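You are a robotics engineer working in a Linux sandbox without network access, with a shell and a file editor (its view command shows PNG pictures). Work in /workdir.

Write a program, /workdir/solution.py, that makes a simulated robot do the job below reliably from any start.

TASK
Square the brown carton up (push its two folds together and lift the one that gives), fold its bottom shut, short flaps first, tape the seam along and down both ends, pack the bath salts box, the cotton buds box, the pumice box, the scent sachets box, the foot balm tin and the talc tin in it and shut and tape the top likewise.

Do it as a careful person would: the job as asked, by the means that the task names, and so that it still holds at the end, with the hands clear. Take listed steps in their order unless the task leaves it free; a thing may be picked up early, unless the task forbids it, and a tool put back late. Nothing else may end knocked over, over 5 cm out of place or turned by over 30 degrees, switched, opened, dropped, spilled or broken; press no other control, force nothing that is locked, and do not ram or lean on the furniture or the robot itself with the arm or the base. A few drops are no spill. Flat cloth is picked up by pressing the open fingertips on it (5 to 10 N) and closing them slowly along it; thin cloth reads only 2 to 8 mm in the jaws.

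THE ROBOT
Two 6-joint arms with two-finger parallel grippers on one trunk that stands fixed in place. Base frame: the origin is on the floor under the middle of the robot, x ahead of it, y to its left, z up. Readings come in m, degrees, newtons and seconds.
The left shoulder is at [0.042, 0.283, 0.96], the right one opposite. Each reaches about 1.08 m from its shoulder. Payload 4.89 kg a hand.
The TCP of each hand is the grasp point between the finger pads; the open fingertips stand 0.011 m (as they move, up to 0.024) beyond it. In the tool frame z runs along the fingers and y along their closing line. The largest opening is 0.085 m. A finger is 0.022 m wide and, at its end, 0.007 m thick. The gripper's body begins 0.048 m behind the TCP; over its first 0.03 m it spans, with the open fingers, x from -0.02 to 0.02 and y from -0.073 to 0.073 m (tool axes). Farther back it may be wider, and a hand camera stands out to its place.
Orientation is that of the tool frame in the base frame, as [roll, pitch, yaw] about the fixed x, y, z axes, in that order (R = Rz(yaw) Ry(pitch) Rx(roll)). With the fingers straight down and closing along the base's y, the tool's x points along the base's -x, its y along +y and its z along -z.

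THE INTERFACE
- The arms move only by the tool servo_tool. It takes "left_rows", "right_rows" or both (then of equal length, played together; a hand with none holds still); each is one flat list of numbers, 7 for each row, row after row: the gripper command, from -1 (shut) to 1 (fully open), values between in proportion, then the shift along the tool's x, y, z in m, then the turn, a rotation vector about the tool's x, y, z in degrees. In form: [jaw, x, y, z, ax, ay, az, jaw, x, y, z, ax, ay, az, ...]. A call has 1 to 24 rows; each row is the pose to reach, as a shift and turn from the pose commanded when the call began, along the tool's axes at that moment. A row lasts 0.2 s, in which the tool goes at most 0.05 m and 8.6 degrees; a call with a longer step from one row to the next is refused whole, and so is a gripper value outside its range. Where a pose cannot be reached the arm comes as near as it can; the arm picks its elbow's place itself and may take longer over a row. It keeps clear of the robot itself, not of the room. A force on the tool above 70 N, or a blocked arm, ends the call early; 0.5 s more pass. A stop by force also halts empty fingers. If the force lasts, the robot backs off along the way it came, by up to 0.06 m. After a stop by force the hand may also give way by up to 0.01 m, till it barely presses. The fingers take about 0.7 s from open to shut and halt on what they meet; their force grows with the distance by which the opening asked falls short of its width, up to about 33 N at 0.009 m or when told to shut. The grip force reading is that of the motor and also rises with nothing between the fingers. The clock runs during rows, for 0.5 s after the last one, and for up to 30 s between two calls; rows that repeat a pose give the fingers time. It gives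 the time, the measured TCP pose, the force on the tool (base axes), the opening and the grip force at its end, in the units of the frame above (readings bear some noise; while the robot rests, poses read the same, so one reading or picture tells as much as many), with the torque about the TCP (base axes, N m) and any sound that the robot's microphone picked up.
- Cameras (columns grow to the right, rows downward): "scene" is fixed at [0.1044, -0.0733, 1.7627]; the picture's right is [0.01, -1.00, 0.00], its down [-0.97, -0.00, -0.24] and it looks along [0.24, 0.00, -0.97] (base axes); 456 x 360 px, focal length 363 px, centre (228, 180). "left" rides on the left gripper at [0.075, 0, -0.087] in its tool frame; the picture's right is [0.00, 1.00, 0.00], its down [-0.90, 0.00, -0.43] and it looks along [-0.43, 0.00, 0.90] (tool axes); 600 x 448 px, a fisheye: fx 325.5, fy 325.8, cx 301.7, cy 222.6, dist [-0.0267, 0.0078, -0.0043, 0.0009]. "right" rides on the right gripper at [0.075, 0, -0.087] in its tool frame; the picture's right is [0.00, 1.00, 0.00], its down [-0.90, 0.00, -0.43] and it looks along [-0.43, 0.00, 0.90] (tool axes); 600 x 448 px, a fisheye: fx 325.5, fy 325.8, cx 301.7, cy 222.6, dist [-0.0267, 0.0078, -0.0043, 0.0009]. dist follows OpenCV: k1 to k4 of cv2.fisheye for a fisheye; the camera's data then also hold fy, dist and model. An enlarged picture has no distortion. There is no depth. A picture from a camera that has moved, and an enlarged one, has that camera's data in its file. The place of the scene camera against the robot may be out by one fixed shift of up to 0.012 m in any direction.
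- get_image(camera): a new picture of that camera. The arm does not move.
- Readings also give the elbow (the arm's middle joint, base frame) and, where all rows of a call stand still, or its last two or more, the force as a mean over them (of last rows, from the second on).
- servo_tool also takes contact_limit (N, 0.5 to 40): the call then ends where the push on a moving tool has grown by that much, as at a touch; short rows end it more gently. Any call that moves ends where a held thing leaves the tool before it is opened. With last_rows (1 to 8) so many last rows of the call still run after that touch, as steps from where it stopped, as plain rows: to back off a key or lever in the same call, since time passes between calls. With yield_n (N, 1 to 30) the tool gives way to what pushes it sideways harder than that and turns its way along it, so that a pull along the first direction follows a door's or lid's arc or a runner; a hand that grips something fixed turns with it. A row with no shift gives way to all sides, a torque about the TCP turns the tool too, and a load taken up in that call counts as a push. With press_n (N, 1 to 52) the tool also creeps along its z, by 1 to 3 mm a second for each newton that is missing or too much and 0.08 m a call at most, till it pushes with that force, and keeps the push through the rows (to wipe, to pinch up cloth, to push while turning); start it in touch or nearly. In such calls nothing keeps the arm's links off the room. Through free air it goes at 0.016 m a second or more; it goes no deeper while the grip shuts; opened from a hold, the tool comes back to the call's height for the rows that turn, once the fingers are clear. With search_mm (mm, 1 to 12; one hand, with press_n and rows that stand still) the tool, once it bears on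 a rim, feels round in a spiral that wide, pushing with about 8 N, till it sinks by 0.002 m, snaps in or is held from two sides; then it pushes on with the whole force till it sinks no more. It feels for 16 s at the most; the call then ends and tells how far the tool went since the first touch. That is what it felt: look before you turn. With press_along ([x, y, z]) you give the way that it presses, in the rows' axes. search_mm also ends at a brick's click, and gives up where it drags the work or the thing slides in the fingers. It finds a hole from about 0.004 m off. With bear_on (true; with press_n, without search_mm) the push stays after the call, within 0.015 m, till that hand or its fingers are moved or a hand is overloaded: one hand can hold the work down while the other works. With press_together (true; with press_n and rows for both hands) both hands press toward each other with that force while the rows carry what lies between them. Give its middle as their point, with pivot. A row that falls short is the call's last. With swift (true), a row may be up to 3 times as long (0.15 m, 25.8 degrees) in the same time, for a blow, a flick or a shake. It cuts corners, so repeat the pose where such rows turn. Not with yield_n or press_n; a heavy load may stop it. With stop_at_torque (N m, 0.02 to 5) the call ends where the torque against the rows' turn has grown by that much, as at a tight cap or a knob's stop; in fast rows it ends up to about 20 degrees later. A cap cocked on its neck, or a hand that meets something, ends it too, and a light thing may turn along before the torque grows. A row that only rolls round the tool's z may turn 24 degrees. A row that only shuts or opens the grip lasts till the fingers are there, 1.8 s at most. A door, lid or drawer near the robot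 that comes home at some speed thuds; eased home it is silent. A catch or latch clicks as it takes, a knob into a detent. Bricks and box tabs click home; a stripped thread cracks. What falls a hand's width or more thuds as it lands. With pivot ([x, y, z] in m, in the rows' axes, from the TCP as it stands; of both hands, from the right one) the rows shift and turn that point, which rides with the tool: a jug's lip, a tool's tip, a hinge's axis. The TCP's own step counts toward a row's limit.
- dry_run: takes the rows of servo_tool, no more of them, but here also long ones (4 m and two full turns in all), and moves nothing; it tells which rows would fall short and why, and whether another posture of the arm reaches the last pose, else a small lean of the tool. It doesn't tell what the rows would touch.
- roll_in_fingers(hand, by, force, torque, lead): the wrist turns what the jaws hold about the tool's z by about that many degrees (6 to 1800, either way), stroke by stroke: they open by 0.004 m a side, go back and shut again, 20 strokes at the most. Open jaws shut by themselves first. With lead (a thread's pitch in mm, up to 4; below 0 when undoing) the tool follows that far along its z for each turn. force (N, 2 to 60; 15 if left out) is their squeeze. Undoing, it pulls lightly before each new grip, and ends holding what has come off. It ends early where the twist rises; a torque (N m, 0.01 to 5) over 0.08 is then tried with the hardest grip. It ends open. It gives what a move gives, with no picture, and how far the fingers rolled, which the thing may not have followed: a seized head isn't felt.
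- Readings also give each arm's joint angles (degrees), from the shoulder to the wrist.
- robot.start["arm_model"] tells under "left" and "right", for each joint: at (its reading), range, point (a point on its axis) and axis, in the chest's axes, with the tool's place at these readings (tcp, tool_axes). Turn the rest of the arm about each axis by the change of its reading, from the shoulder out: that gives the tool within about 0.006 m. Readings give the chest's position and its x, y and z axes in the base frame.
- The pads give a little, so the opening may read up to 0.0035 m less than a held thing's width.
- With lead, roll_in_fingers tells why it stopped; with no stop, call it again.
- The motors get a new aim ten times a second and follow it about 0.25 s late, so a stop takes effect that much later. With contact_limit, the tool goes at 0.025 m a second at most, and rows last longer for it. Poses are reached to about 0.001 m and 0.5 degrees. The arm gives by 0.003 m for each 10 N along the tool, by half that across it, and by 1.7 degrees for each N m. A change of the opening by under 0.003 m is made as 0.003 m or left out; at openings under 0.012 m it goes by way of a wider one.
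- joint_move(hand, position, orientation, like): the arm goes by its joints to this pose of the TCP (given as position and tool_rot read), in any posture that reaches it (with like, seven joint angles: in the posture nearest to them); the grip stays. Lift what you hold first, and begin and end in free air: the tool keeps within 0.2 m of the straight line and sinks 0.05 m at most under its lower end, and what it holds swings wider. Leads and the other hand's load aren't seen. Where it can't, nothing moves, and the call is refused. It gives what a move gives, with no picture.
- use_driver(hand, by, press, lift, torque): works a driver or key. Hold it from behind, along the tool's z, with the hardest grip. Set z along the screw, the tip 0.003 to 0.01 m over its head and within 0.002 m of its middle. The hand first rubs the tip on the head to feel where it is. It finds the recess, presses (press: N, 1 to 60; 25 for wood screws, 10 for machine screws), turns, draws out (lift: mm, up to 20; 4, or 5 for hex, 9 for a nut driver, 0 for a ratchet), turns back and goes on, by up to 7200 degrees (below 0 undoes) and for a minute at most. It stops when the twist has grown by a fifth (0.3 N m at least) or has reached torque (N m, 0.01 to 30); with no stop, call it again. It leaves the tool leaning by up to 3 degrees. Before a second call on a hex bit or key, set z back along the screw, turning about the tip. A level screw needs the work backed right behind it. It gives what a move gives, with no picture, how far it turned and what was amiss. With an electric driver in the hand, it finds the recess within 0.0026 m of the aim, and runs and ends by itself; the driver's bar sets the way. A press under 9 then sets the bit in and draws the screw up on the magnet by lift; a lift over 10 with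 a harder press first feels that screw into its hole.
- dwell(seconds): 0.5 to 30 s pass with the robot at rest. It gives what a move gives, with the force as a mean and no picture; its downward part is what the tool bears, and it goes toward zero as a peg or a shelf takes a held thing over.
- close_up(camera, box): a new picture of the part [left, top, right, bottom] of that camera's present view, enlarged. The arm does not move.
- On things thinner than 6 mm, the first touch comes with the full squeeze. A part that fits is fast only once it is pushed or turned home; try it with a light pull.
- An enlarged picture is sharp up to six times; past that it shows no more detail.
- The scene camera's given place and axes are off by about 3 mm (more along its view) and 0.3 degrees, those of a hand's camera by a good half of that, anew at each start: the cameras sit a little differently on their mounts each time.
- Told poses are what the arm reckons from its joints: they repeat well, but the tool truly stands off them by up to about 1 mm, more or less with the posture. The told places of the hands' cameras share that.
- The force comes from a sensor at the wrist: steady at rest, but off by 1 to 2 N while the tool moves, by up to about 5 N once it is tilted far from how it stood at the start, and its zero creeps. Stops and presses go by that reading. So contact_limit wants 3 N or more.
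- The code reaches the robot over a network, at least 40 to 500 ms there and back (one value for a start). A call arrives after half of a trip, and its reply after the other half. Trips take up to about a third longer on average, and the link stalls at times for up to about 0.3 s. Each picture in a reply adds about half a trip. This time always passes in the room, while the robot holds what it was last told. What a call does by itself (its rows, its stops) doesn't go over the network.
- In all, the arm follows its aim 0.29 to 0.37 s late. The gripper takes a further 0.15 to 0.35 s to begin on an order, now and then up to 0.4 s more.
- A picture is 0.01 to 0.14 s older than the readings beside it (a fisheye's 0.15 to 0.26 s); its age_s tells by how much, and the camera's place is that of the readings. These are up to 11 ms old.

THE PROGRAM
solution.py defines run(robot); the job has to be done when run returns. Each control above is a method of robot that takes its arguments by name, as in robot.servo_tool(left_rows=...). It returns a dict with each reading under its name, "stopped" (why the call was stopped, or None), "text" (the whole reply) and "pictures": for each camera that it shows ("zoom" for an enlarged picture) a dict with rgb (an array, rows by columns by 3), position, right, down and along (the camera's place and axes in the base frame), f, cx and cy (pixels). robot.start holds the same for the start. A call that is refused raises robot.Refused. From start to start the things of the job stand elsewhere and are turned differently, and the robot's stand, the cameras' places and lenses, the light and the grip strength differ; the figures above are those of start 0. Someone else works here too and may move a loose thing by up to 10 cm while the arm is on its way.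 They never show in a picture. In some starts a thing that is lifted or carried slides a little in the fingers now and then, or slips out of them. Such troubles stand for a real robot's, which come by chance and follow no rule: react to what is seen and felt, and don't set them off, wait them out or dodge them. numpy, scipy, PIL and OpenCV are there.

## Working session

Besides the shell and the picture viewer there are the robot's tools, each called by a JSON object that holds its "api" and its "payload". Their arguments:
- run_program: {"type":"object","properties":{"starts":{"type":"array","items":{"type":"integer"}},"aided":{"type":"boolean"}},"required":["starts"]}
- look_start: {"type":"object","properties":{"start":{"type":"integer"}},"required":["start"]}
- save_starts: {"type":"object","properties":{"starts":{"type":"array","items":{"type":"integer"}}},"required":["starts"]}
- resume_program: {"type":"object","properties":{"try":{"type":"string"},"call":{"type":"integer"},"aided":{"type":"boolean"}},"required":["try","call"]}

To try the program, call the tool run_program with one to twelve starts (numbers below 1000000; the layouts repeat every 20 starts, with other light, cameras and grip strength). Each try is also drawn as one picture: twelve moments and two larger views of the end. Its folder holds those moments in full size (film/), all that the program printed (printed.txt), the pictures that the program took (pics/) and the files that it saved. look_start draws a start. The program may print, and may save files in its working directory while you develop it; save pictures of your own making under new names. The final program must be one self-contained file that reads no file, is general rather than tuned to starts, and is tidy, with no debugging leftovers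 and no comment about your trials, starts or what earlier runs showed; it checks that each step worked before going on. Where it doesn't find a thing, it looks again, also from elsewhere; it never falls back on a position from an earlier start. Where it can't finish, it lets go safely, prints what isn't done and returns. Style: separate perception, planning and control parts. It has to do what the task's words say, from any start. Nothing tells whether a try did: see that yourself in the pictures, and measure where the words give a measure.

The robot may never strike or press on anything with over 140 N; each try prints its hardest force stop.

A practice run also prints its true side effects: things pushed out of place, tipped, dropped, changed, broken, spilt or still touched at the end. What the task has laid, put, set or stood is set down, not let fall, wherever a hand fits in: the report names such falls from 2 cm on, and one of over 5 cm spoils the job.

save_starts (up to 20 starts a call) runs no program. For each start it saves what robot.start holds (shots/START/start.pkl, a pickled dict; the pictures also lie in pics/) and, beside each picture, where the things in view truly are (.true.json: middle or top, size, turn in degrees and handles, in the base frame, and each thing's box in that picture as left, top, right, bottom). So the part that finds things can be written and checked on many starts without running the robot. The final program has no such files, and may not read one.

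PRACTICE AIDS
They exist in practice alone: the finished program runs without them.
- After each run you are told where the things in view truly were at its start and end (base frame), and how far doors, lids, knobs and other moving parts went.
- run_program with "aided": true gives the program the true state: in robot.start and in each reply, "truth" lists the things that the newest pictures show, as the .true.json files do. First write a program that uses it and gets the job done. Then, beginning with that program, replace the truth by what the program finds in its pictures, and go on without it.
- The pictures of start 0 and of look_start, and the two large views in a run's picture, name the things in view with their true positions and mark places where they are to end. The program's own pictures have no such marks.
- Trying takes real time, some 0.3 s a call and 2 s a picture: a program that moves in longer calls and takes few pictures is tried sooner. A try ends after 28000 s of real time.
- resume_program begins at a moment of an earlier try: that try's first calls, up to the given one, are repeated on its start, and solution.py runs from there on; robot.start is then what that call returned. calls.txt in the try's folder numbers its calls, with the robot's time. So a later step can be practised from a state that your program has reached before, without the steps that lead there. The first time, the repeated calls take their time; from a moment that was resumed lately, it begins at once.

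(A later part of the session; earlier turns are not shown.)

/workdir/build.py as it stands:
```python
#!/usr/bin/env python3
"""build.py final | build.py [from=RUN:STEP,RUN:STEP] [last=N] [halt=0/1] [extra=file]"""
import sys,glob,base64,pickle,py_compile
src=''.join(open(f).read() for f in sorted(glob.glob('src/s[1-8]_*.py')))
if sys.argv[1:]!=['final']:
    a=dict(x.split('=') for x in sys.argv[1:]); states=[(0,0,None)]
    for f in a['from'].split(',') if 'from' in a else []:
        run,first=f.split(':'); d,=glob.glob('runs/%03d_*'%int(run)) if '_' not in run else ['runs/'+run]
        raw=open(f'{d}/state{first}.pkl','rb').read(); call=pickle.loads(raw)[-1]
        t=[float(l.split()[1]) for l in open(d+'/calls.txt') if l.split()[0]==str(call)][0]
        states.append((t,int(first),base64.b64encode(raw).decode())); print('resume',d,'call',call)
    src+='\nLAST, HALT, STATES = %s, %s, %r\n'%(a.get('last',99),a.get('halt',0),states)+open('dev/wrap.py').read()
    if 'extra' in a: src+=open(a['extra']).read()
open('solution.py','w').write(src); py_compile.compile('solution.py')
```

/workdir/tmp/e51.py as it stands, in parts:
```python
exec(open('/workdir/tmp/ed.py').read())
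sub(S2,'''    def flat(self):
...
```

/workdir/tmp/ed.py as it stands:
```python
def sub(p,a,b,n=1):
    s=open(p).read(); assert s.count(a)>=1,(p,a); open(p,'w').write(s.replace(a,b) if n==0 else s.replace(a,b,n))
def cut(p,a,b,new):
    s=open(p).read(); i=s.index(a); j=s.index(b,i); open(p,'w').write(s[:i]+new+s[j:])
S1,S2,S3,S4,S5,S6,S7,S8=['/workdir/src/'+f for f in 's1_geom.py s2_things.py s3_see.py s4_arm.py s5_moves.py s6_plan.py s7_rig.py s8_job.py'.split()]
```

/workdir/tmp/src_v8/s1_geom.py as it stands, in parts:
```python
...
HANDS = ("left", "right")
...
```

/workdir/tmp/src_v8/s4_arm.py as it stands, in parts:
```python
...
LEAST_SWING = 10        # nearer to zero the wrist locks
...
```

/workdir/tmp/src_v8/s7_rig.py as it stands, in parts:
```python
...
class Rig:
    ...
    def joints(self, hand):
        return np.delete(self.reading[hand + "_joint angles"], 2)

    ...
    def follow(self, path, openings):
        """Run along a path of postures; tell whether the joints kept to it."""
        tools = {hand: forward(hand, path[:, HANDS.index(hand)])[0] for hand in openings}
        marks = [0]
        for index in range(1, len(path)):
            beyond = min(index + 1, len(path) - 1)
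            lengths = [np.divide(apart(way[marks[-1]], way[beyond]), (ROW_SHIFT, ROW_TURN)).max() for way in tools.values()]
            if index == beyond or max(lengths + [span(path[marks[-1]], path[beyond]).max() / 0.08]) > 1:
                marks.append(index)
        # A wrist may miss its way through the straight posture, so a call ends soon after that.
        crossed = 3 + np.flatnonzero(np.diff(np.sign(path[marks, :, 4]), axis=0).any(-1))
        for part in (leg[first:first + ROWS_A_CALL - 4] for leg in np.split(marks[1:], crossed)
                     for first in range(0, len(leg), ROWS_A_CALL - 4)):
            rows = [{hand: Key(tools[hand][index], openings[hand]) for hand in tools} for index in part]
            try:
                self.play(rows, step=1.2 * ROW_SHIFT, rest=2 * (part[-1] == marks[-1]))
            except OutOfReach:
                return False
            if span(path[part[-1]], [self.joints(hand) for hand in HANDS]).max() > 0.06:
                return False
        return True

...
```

```bash
cd /workdir && cat src/s6_plan.py src/s4_arm.py
```

```text
# ======================================================================================
# Planning: choosing among options, places and routes
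# ======================================================================================

PLENTY, ENOUGH = 0.025, 0.008      # clearances


class Setback(Exception):
    """Something did not go as planned."""


class OutOfReach(Setback):
    """An arm could not take a pose."""


def samples(option):
    """The keys of each hand at up to three rows of each phase."""
    state, rows = {}, []
    for phase in option.phases:
        chosen = np.linspace(-1, len(phase) - 1, 4)[1:].round().clip(0)
        for index, row in enumerate(phase):
            state = {**state, **row}
            rows += [state] * (index in chosen)
    return {hand: [row[hand] for row in rows] for hand in option.bends}


def clearance(frames, options, boxes, own=None):
    """The least clearance of options (columns) that are carried out in some frames (rows).

    own is the box of the thing worked on, in those frames; the arms must keep off it, the hands not.
    """
    keys, load = [samples(option) for option in options], options[0].load
    room, joints, openings = np.full(len(frames) * len(options), PLENTY), {}, {}
    for hand in options[0].bends:
        tools = np.asarray(frames)[:, None, None] @ np.array([[key.tool for key in each[hand]] for each in keys])
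        angles = inverse(hand, tools, np.array([[option.bends[hand]] for option in options])).reshape(len(room), -1, 6)
        leap = np.nan_to_num(np.abs(np.diff(angles, axis=1))).max((1, 2), initial=0)
        swing = np.nan_to_num(np.abs(angles[..., 4])).min(-1)
        room = np.minimum.reduce([room, joint_room(angles).min(-1), 0.002 * (swing - LEAST_SWING), 0.002 * (140 - leap)])
        joints[hand] = angles
        openings[hand] = np.tile([[key.opening for key in each[hand]] for each in keys], (len(frames), 1))
    frames = np.repeat(frames, len(options), 0)
    for row in range(angles.shape[1]):
        alive = np.flatnonzero(room > 0)
        for part in (alive[first:first + 500] for first in range(0, len(alive), 500)):
            arms = [Arm(hand, joints[hand][part, row], openings[hand][part, row], load if hand == "left" else None) for hand in joints]
            gaps = [arms[0].gap(arms[1] if len(arms) > 1 else Arm(OTHER[hand], PARKED[None], MOST_OPEN))]
            for arm in arms:
                gaps += [arm.own_room(), level_room(arm.body), box_gap(arm.balls[:, 17:], boxes)]
                gaps += [box_gap(arm.links[:, 17:], [Box(frames[part] @ own.frame, own.half)])] if own else []
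            room[part] = np.minimum.reduce([room[part]] + gaps)
    return room.reshape(-1, len(options))


def choose(frame, options, boxes, own=None):
    """The first option with ample clearance, or else that with the most, and its clearance."""
    room = np.concatenate([clearance([frame], list(alike), boxes, own)[0] for _, alike in groupby(options, lambda o: set(o.bends))])
    best = np.argmax(np.minimum(room, 2 * ENOUGH))
    return options[best], room[best]


# A step is a list of parts, each a list of options, in a frame that lies at offset from the carton's middle.
# The arms and the carton must keep off the boxes, and the carton also out of the spaces.
Step = namedtuple("Step", "offset parts boxes spaces", defaults=([],))
MOUTH = pose(HALF_HEIGHT * Z)


def solid(offset):
    """The carton with its flaps up, in the frame of a step."""
    return Box(np.linalg.inv(offset), np.array([HALF_LENGTH, HALF_WIDTH, HALF_HEIGHT + 0.03]))


def step_room(cartons, step):
    if not cartons:
        return np.zeros(0)
    frames = np.array([carton.frame() @ step.offset for carton in cartons])
    room = np.minimum(box_gap(np.array([surface(carton.faces()) for carton in cartons]), step.boxes + step.spaces), PLENTY)
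    for options in step.parts:
        alive = np.flatnonzero(room > 0)
        if len(alive):
            room[alive] = np.minimum(room[alive], clearance(frames[alive], options, step.boxes, solid(step.offset)).max(-1))
    return room


def spots(carton, board, boxes):
    """The carton at those places on the board where it stands clear of other things."""
    found = []
    for frame in around(board, np.arange(-0.09, 0.061, 0.03), np.arange(-0.12, 0.161, 0.04), range(-140, -59, 10)):
        spot = carton._replace(x=frame[0, 3], y=frame[1, 3], yaw=yaw_of(frame))
        balls = surface(spot.faces())
        foot = apply(np.linalg.inv(board), balls[balls[:, 2] < BOARD_Z + 0.01, :3])
        if (np.abs(foot[:, :2]) < BOARD_HALF).all() and box_gap(balls, boxes) > 0.015:
            found.append(spot)
    return found


def merit_of(room):
    return np.maximum(room, 0) + np.clip(room, 0, ENOUGH) + ENOUGH * (room > 0)


def plan_carry(start, end, steps, board, boxes, least=-np.inf):
    """Where and how to carry the carton, so that it lies as end does and the coming steps have room.

    The first step must get more clearance than least. Gives the plan's worth, the place and each hand's clasp.
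    """
    roll, styles = end.roll - start.roll, {}
    for hand in HANDS:
        options = [clasp_option({hand: style}) for style in clasp_styles(start, roll, hand)]
        styles[hand] = [option.style for option, room in zip(options, clearance([start.frame()], options, boxes)[0]) if room > 0]
    places = spots(end, board, boxes) if all(styles.values()) else []
    arrival = step_room(places, Step(pose(), [[clasp_option(style, roll) for style in each] for each in styles.values()], boxes))
    score = np.array([-np.dot(apart(start.frame(), place.frame()), (0.004, 0.00002)) for place in places])
    score, room = np.where(arrival > 0, score, -np.inf), np.where(arrival > 0, PLENTY, -PLENTY)
    for index, step in enumerate(steps):
        alive = np.flatnonzero(room > 0)
        room[alive] = np.minimum(room[alive], step_room([places[i] for i in alive], step))
        score += 0.7 ** index * merit_of(room) - np.where((room <= least) & (index == 0), np.inf, 0)
    best, walls = (-np.inf, None, None), carried(np.linalg.inv(start.frame()), surface(start.faces()))
    hopes = score + 4 * np.minimum(arrival - 1.5 * ENOUGH, 0)
    for index in np.argsort(-hopes)[:40]:
        way = np.array([carrying(start, places[index], share) for share in (0.25, 0.5, 0.75)])
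        if hopes[index] > best[0] and box_gap(carried(way, walls), boxes).min() > 0.004:
            chosen, room = plan_clasp(start, places[index], styles, boxes)
            worth = score[index] + 4 * min(room - 1.5 * ENOUGH, 0)
            if room > 0 and worth > best[0]:
                best = worth, places[index], chosen
    return best


def plan_clasp(start, end, styles, boxes):
    chosen = {}
    for hand in HANDS:
        chosen.update(choose(pose(), [carry_option(start, end, style) for style in styles[hand]], boxes)[0].style)
    return chosen, clearance([pose()], [carry_option(start, end, chosen)], boxes)[0, 0]


def plan_slide(frame, faces, options, board, boxes):
    """The shift, in a frame, that takes some faces past other things to where one of some options has room."""
    shifts, balls = grid((0.12, 0.12), 0.01).reshape(-1, 3), surface(faces)
    halfway, frames = (frame @ pose(share * shifts, np.tile(np.eye(3), (len(shifts), 1, 1))) for share in (0.5, 1))
    free = box_gap(carried(halfway, balls), boxes) >= min(box_gap(carried(frame, balls), boxes), 0)
    over = (np.abs(apply(np.linalg.inv(board) @ frames, balls[:, :3])[..., :2]) - BOARD_HALF).max((1, 2))
    room = np.minimum(clearance(frames, options, boxes).max(-1), box_gap(carried(frames, balls), boxes))
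    worth = np.minimum(room, ENOUGH + 0.004) - 0.02 * np.linalg.norm(shifts, axis=-1) - 0.2 * np.maximum(over, 0)
    return shifts[np.argmax(np.where(free, worth, -np.inf))]


def plan_gun_grip(places, boxes):
    """The gun's frame in a hand that takes it as upright as its reach to some places allows, and the clearance."""
    grips = [gun_in_hand(lean) for lean in (0, 8, 14, 17, 20)]
    rooms = [min(ENOUGH, *(choose(place, gun_options(grip, place), boxes)[1] for place in places)) for grip in grips]
    return grips[np.argmax(rooms)], max(rooms)


def plan_packing(name, good, carton, packed, boxes):
    """The options for picking a good and for placing it, with one grip, and their clearance."""
    ways, plans = list(product(range(0, 360, 20 if GOODS[name].round else 180), (0.02, 0.014, 0.009))), []
    for hand in HANDS:
        places = place_options(name, hand, packed)
        for place, place_room in zip(places, clearance([carton.frame()], places, boxes, solid(pose()))[0]):
            picks = [pick_option(hand, place.style, *way) for way in ways]
            for pick, (_, spare), room in zip(picks, ways, clearance([good], picks, boxes + [carton.box()])[0]):
                effort = span(first_joints(pick, good)[hand], first_joints(place, carton.frame())[hand]) + 3 * pick.style.tool[2, 2]
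                room = min(room, place_room, spare / 2)
                plans.append((room - 0.001 * np.nan_to_num(effort), pick, place, room))
    return max(plans, key=lambda plan: plan[0])[1:]


def first_joints(option, frame):
    return {hand: inverse(hand, frame @ key.tool, option.bends[hand]) for hand, key in option.phases[0][0].items()}


# ---- Viewpoints

CAMERA_IN_HAND = np.array([0.075, 0, -0.087])
CLEAR_SIGHT = turned(Y, -11)       # along its z the hand's camera looks past the fingers
SWEEP = np.array([0.012, 0.012, 0.010, 0.006, 0.005, 0.003])      # how far a degree of each joint moves the arm


def span(first, second):
    return np.linalg.norm((first - second) * SWEEP, axis=-1)


def viewpoint(hand, joints, target, facing, distance, used, boxes, other):
    """Joint angles near the given ones from which a hand sees a face at target, and not along used directions."""
    views = [(-back, turned(Z, heading)[:3, :3] @ side)
             for heading, lean in product(range(0, 360, 30), (15, 30, 45))
             for back in [leaning(X * cos(heading) + Y * sin(heading), lean)[0]] for side in (X, Y, -X, -Y)]
    sight, side = np.moveaxis(views, 1, 0)
    side = unit(side - sight * (side * sight).sum(-1, keepdims=True))
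    tools = pose(target - distance * sight, np.stack([side, np.cross(sight, side), sight], -1)) @ CLEAR_SIGHT.T @ pose(-CAMERA_IN_HAND)
    angles, sight = np.concatenate([inverse(hand, tools, bend) for bend in (1, -1)]), np.tile(sight, (2, 1))
    arm = Arm(hand, angles, MOST_OPEN)
    room = np.minimum.reduce([arm.own_room(), box_gap(arm.balls, boxes), arm.gap(other)])
    likeness = np.max(sight @ np.reshape(list(used) + [0 * Z], (-1, 3)).T, -1)
    cost = np.nan_to_num(span(angles, joints)) + 100 * np.maximum(PLENTY - room, 0)
    cost += 10 * np.maximum(likeness - cos(50), 0) + 10 * np.maximum(sight @ facing + cos(55), 0)
    cost[np.nan_to_num(np.abs(angles[:, 4])) < 2 * LEAST_SWING] = np.inf
    return angles[np.argmin(cost)], sight[np.argmin(cost)]


# ---- Routes

class Router:
    """Finds a free way between two postures of both arms, each given as 2 x 6 joint angles.

    With on_edge, the left hand stays near level, as the gun in it must. With a board, loads stay over it.
    """

    def __init__(self, start, goal, openings, loads, on_edge, boxes, board=None):
        self.ends, self.boxes, self.board = np.array([start, goal]), boxes, board
        self.openings, self.loads, self.on_edge = openings, loads, on_edge
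        if not np.isfinite(self.ends).all():
            raise Setback("a pose is out of the arms' reach")
        self.at_ends, self.wanted = self.gaps(self.ends), PLENTY

    def gaps(self, postures):
        arms = [Arm(hand, postures[:, i], self.openings[hand], self.loads[hand]) for i, hand in enumerate(HANDS)]
        gaps = [gap for arm in arms for gap in (arm.own_room(), box_gap(arm.balls, self.boxes), level_room(arm.balls))]
        if self.on_edge:
            gaps[0] = np.minimum(gaps[0], PLENTY + 0.3 * (cos(GUN_TIP - 3) - np.abs(arms[0].tools[:, 2, 2])))
        for i, load in enumerate(self.loads[hand] for hand in HANDS):
            if load is not None and self.board is not None:
                middle = apply(np.linalg.inv(self.board) @ arms[i].tools, load[:, :3]).mean(1)
                gaps[3 * i + 2] = np.minimum(gaps[3 * i + 2], 0.3 * (BOARD_HALF + 0.015 - np.abs(middle[:, :2])).min(-1))
        return np.column_stack(gaps + [arms[0].gap(arms[1])])

    def free(self, postures):
        """Near the ends, hardly more clearance is asked for than there is at the ends themselves."""
        away = span(postures[:, None], self.ends)
        away = np.concatenate([np.repeat(away, 3, -1), away.max(-1, keepdims=True)], -1)
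        return (self.gaps(postures) > np.minimum(self.wanted, (self.at_ends - 0.003 + 5 * self.wanted * away).min(1))).all(-1)

    @staticmethod
    def line(first, second, step=0.02):
        return np.linspace(first, second, int(span(first, second).max() / step) + 2)[1:]

    def advance(self, first, second):
        """The farthest free posture on the line toward second, and whether that is second itself."""
        line = self.line(first, second)
        count = np.argmin(np.append(self.free(line), False))
        return (second, True) if count == len(line) else (line[count - 2] if count > 1 else first, False)

    def route(self):
        """Grow a tree of ways from either end till they meet; then cut the corners."""
        random, trees = np.random.default_rng(0), [[[end]] for end in self.ends]
        spread = np.array([1, 1, 1, 2, 2, 2]) * (span(*self.ends) > 0)[:, None]
        target = self.ends[0]
        for attempt in range(1500):
            self.wanted, chains = np.interp(attempt, (100, 600), (PLENTY, ENOUGH)), []
            for tree in trees if attempt % 2 == 0 else trees[::-1]:
                chain = min(tree, key=lambda known: span(known[-1], target).sum())
                target, met = self.advance(chain[-1], target)
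                chains.append(chain + [target])
                tree.append(chains[-1])
            if met:
                first, second = chains[::1 - 2 * (attempt % 2)]
                return self.shortened(first + second[::-1], random)
            target = self.ends[0] + random.random() * (self.ends[1] - self.ends[0])
            target = np.clip(target + random.normal(size=(2, 6)) * spread * random.uniform(3, 35), JOINT_LOW, JOINT_HIGH)
        if self.board is None:
            raise Setback("there is no free way for the arms")
        return Router(*self.ends, self.openings, self.loads, self.on_edge, self.boxes).route()

    def shortened(self, corners, random):
        path = np.concatenate([corners[:1]] + [self.line(*pair) for pair in zip(corners, corners[1:])])
        for _ in range(40 * (len(corners) > 5)):
            first, last = np.sort(random.integers(-len(path) // 4, len(path) * 5 // 4, 2).clip(0, len(path) - 1))
            line = self.line(path[first], path[last])
            if len(line) < last - first and self.free(line).all():
                path = np.concatenate([path[:first + 1], line, path[last + 1:]])
        return path


# ======================================================================================
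# Planning: the arms and what they must keep clear of
# ======================================================================================

SIDE = {"left": 1.0, "right": -1.0}
SHOULDER = {hand: np.array([0.06, 0.42 * side, 0.96]) for hand, side in SIDE.items()}
UPPER_ARM, FOREARM, WRIST_OFFSET, WRIST, HAND_LENGTH = 0.425, 0.3922, 0.1337, 0.100, 0.242
JOINT_LOW = np.array([-165.0, -90, 12, -62, -168, -172])
JOINT_HIGH = np.array([165.0, 108, 160, 269, 168, 172])
PARKED = np.array([-30.0, -15, 80, 65, 90, -30])       # high up, beside the work
LEAST_SWING = 10        # nearer to zero the wrist locks
MOST_OPEN = 0.085
LINK_MARGIN = 0.008     # the robot halts by itself before its links meet
TRUNK = [Box(pose((-0.12, 0, 0.4)), np.array([0.3, 0.7, 0.405])),       # deck
         Box(pose((-0.063, 0, 1.3)), np.array([0.035, 0.035, 0.5])),    # mast
         Box(pose((0, 0, 1.8)), np.array([0.2, 0.2, 0.1]))]             # scene camera


def finger_length(opening):
    """How far the fingertips stand beyond the TCP."""
    return np.interp(opening, [0, 0.0425, 0.051, 0.06, 0.073, MOST_OPEN], [0.0235, 0.0215, 0.0206, 0.0187, 0.0155, 0.011])


def forward(hand, joints):
    """Tool poses for rows of six joint angles, the links as (start, end, radius, balls), and a box round the upper arm."""
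    side = SIDE[hand]
    pan, lift, elbow, pitch, swing, roll = np.moveaxis(joints, -1, 0)[..., None]
    out, across = X * cos(pan) - side * Y * sin(pan), Y * cos(pan) + side * X * sin(pan)
    upper, fore, wrist = (out * sin(a) + Z * cos(a) for a in (lift, lift + elbow, lift + elbow - pitch + 90))
    inward = -side * across
    shoulder = SHOULDER[hand] + 0 * out
    knee = shoulder + UPPER_ARM * upper
    wrist1 = knee + FOREARM * fore
    wrist2 = wrist1 + WRIST_OFFSET * inward
    wrist3 = wrist2 + WRIST * wrist
    z = inward * cos(swing) + np.cross(across, wrist) * sin(swing)
    x = side * np.cross(z, wrist) * sin(roll) - wrist * cos(roll)
    links = (
        (shoulder, shoulder + 0.158 * inward, 0.06, 5),
        (shoulder + 0.138 * inward, shoulder + 0.138 * inward + 0.4 * upper, 0.05, 12),
        (knee + 0.027 * inward, knee + 0.147 * inward, 0.055, 4),
        (knee + 0.007 * inward + 0.01 * fore, wrist1 + 0.007 * inward, 0.039, 14),
        (wrist1 - 0.013 * inward, wrist1 + 0.127 * inward, 0.041, 6),
        (wrist2 - 0.01 * wrist, wrist2 + 0.11 * wrist, 0.041, 5),
        (wrist3 - 0.02 * z, wrist3 + 0.06 * z, 0.041, 4),
    )
    hull = pose((shoulder + knee) / 2 + 0.144 * inward, np.stack([upper, inward, np.cross(upper, inward)], -1))
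    return pose(wrist3 + HAND_LENGTH * z, np.stack([x, np.cross(z, x), z], -1)), links, Box(hull, np.array([0.245, 0.086, 0.072]))


def inverse(hand, tools, bend=1):
    """Joint angles for tool poses, with the elbow up and the wrist bent either way; NaN if out of reach."""
    side, x, z = SIDE[hand], tools[..., :3, 0], tools[..., :3, 2]

    def dot(a, b):
        return (a * b).sum(-1)

    centre = tools[..., :3, 3] - HAND_LENGTH * z - SHOULDER[hand]
    with np.errstate(invalid="ignore", divide="ignore"):
        heading = np.arctan2(centre[..., 1], centre[..., 0])
        heading = heading + side * np.arcsin(WRIST_OFFSET / np.linalg.norm(centre[..., :2], axis=-1))
        out = X * np.cos(heading)[..., None] + Y * np.sin(heading)[..., None]
        across = np.cross(Z, out)
        wrist = np.expand_dims(bend, -1) * unit(np.cross(z, across))
        reach, rise = dot(centre - WRIST * wrist, out), (centre - WRIST * wrist)[..., 2]
        elbow = np.arccos((reach ** 2 + rise ** 2 - UPPER_ARM ** 2 - FOREARM ** 2) / (2 * UPPER_ARM * FOREARM))
        lift = np.arctan2(reach, rise) - np.arctan2(FOREARM * np.sin(elbow), UPPER_ARM + FOREARM * np.cos(elbow))
        pitch = lift + elbow + np.pi / 2 - np.arctan2(dot(wrist, out), wrist[..., 2])
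        swing = bend * np.arccos(-side * dot(across, z))
        roll = np.arctan2(side * dot(np.cross(z, wrist), x), -dot(wrist, x))
        joints = np.degrees(np.stack([-side * heading, lift, elbow, pitch, swing, roll], -1))
        joints[..., 3] = (joints[..., 3] + 76.5) % 360 - 76.5
    return joints


def joint_room(joints):
    """What is left before a joint meets its limit; a degree counts as two millimetres."""
    return 0.002 * np.nan_to_num(np.minimum(joints - JOINT_LOW, JOINT_HIGH - joints).min(-1), nan=-90)


@lru_cache(maxsize=None)
def hand_balls(opening):
    """Balls (x, y, z, radius in tool axes) that cover a hand; the last twelve are its fingers."""
    half, tip = opening / 2, finger_length(opening)
    knuckle = np.array([np.interp(opening, [0, 0.05], [0.054, 0.061]),
                        np.interp(opening, [0, 0.05, MOST_OPEN], [-0.066, -0.079, -0.089])])
    link = np.linspace(knuckle, (half + 0.023, tip - 0.051), 3)
    balls = [(0, 0, -0.16, 0.039), (0, 0, -0.125, 0.039), (0.08, 0, -0.1, 0.021), (0.052, 0, -0.117, 0.01),
             (-0.04, 0, -0.095, 0.018), (-0.04, 0, -0.112, 0.018), (0, 0.02, -0.078, 0.021), (0, -0.02, -0.078, 0.021)]
    balls += [(x, side * y, z, 0.008) for x in (-0.008, 0.008) for side in (1, -1) for y, z in link]
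    balls += [(x, side * (half + y), tip - back, r) for x in (-0.005, 0.005) for side in (1, -1)
              for y, back, r in ((0.0065, 0.034, 0.007), (0.0065, 0.019, 0.007), (0.004, 0.005, 0.005))]
    return np.array(balls)


def carried(frames, balls):
    points = apply(frames, balls[..., :3])
    return np.concatenate([points, np.broadcast_to(balls[..., 3:], points.shape[:-1] + (1,))], -1)


def box_gap(balls, boxes):
    """Least gap between a set of balls and some boxes, for each row of balls."""
    gap = np.full(balls.shape[:-2], np.inf)
    for box in boxes:
        over = np.abs(apply(np.linalg.inv(box.frame), balls[..., :3])) - box.half
        distance = np.linalg.norm(np.maximum(over, 0), axis=-1) + np.minimum(over.max(-1), 0)
        gap = np.minimum(gap, (distance - balls[..., 3]).min(-1, initial=np.inf))
    return gap


def ball_gap(first, second):
    """Least gap between two sets of balls, for each row of them."""
    first, second = np.float32(first), np.float32(second)
    a, b = first[..., :3], second[..., :3]
    square = (a * a).sum(-1)[..., None] + (b * b).sum(-1)[..., None, :] - 2 * a @ np.swapaxes(b, -1, -2)
    return (np.sqrt(np.maximum(square, 0)) - first[..., 3:] - second[..., None, :, 3]).min((-1, -2))


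class Arm:
    """One arm in a number of postures, as balls. A load is given as balls in the tool's axes."""

    def __init__(self, hand, joints, openings, load=None):
        tools, links, self.hull = forward(hand, np.nan_to_num(joints))
        self.joints, self.tools = joints, tools
        self.links = np.concatenate([
            np.insert(np.moveaxis(np.linspace(start, end, count), 0, -2), 3, radius + LINK_MARGIN, -1)
            for start, end, radius, count in links], -2)
        self.end = carried(tools, np.array([hand_balls(round(opening, 3)) for opening in np.ravel(openings).tolist()]))
        self.body = np.concatenate([self.links, self.end[:, :-12]], -2)
        if load is not None:
            self.end = np.concatenate([self.end, carried(tools, load)], -2)
        self.balls = np.concatenate([self.links, self.end], -2)
        self.wide = carried(tools, hand_balls(MOST_OPEN))

    def gap(self, other):
        """The robot itself takes its fingers for open and its upper arms for boxes."""
        gaps = [ball_gap(self.balls, other.balls)]
        for one, two in ((self, other), (other, self)):
            gaps += [ball_gap(one.wide, two.links), box_gap(one.links[:, 17:], [two.hull]), box_gap(one.wide, [two.hull]) - LINK_MARGIN]
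        return np.minimum.reduce(gaps)

    def own_room(self):
        """Clearance from its joints' limits, from itself and from the trunk."""
        return np.minimum.reduce([
            joint_room(self.joints),
            ball_gap(self.end, self.links[:, :35]) + LINK_MARGIN,
            ball_gap(self.links[:, 35:], self.links[:, :13]),
            box_gap(self.balls[:, 17:], TRUNK)])


def level_room(balls):
    """Clearance from the level of the board."""
    return (balls[..., 2] - balls[..., 3]).min(-1) - BOARD_Z


def behind(board, frames):
    """The space behind the work, where the leaflet leans. It is left alone, but for where a good stands in it."""
    places = [y for frame in frames for x, y in [(np.linalg.inv(board) @ frame)[:2, 3]] if x > BOARD_HALF[0] and y < 0]
    ends = np.array([max(places, default=-0.52) + 0.06, 0.2])
    middle, half = board @ pose(ends.mean() * Y), np.ptp(ends) / 2
    return [Box(middle @ pose((0.2425, 0, 0.1245)) @ turned(Y, 27) @ pose(0.04 * X), np.array([0.04, half, 0.149])),
            Box(middle @ pose((0.38, 0, 0.122)), np.array([0.07, half, 0.135]))]
```

```bash
cd /workdir && cp -r src tmp/src_v9 && python3 - <<'E'
exec(open('tmp/ed.py').read())
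sub(S7,"[self.joints(hand) for hand in HANDS]).max() > 0.06:","[self.joints(hand) for hand in HANDS]).max() > 0.09:")
sub(S6,"    cost[np.nan_to_num(np.abs(angles[:, 4])) < 2 * LEAST_SWING] = np.inf\n","    cost += 0.05 * np.maximum(40 - np.nan_to_num(angles[:, 2]), 0)      # an arm that is almost straight is unsure\n    cost[np.nan_to_num(np.abs(angles[:, 4])) < 2 * LEAST_SWING] = np.inf\n")
E
cat fk.sh; time ./fk.sh "0 2 3 4 7 9" "10 14 15 16 18 19" 2>&1 | tail -40; nproc
```

```text
#!/bin/bash
export OMP_NUM_THREADS=1 OPENBLAS_NUM_THREADS=1
timeout 570 python3 tmp/fake.py $1 > tmp/f1.txt 2>&1 &  timeout 570 python3 tmp/fake.py $2 > tmp/f2.txt 2>&1; wait
cat tmp/f1.txt tmp/f2.txt | grep -v "room 2[0-9]\|room 1[0-9]\|^  File\|^    [a-z~^]\| drag \[" | cut -c1-170 | head -${3:-100}
start 0
    419   50 pack pumice box ['right'] room 4 lean 24
0 sim 780 s, 259 calls, cpu 59 s; gun lean 0
start 2
2 sim 788 s, 257 calls, cpu 42 s; gun lean 0
start 3
    322   37 carry roll 360 to -30 80 -80 [[-75, 38, 1, 1], [-45, 38, 1, 1]] room 9
3 sim 816 s, 272 calls, cpu 60 s; gun lean 0
start 4
4 sim 824 s, 268 calls, cpu 68 s; gun lean 0
start 7
     85    4 carry roll -180 to -30 -120 -60 [[60, 28, 1, 1], [90, 38, 1, -1]] room 4
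    381   27 carry roll -360 to -30 -80 -60 [[60, 38, 1, 1], [60, 28, 1, 1]] room 8
    559   46 pack cotton buds box ['right'] room 6 lean -24
7 sim 895 s, 296 calls, cpu 69 s; gun lean 14
start 9
    351   50 carry roll 0 to -30 40 -100 [[-45, 48, -1, 1], [-45, 28, 1, 1]] room 5
    571   57 pack bath salts box ['right'] room 3 lean -24
9 sim 861 s, 284 calls, cpu 84 s; gun lean 0
start 10
    655   42 <genexpr> room 9 [124] {'left': -1, 'right': 1}
10 sim 776 s, 254 calls, cpu 45 s; gun lean 0
start 14
14 sim 800 s, 262 calls, cpu 51 s; gun lean 0
start 15
15 sim 790 s, 261 calls, cpu 54 s; gun lean 0
start 16
16 sim 796 s, 263 calls, cpu 65 s; gun lean 0
start 18
18 sim 828 s, 274 calls, cpu 69 s; gun lean 0
start 19
19 sim 780 s, 258 calls, cpu 58 s; gun lean 0
2
real	6m22.980s
user	11m38.025s
sys	0m17.434s
```

```bash
cd /workdir && ./build.py
```

```text
(no output)
```

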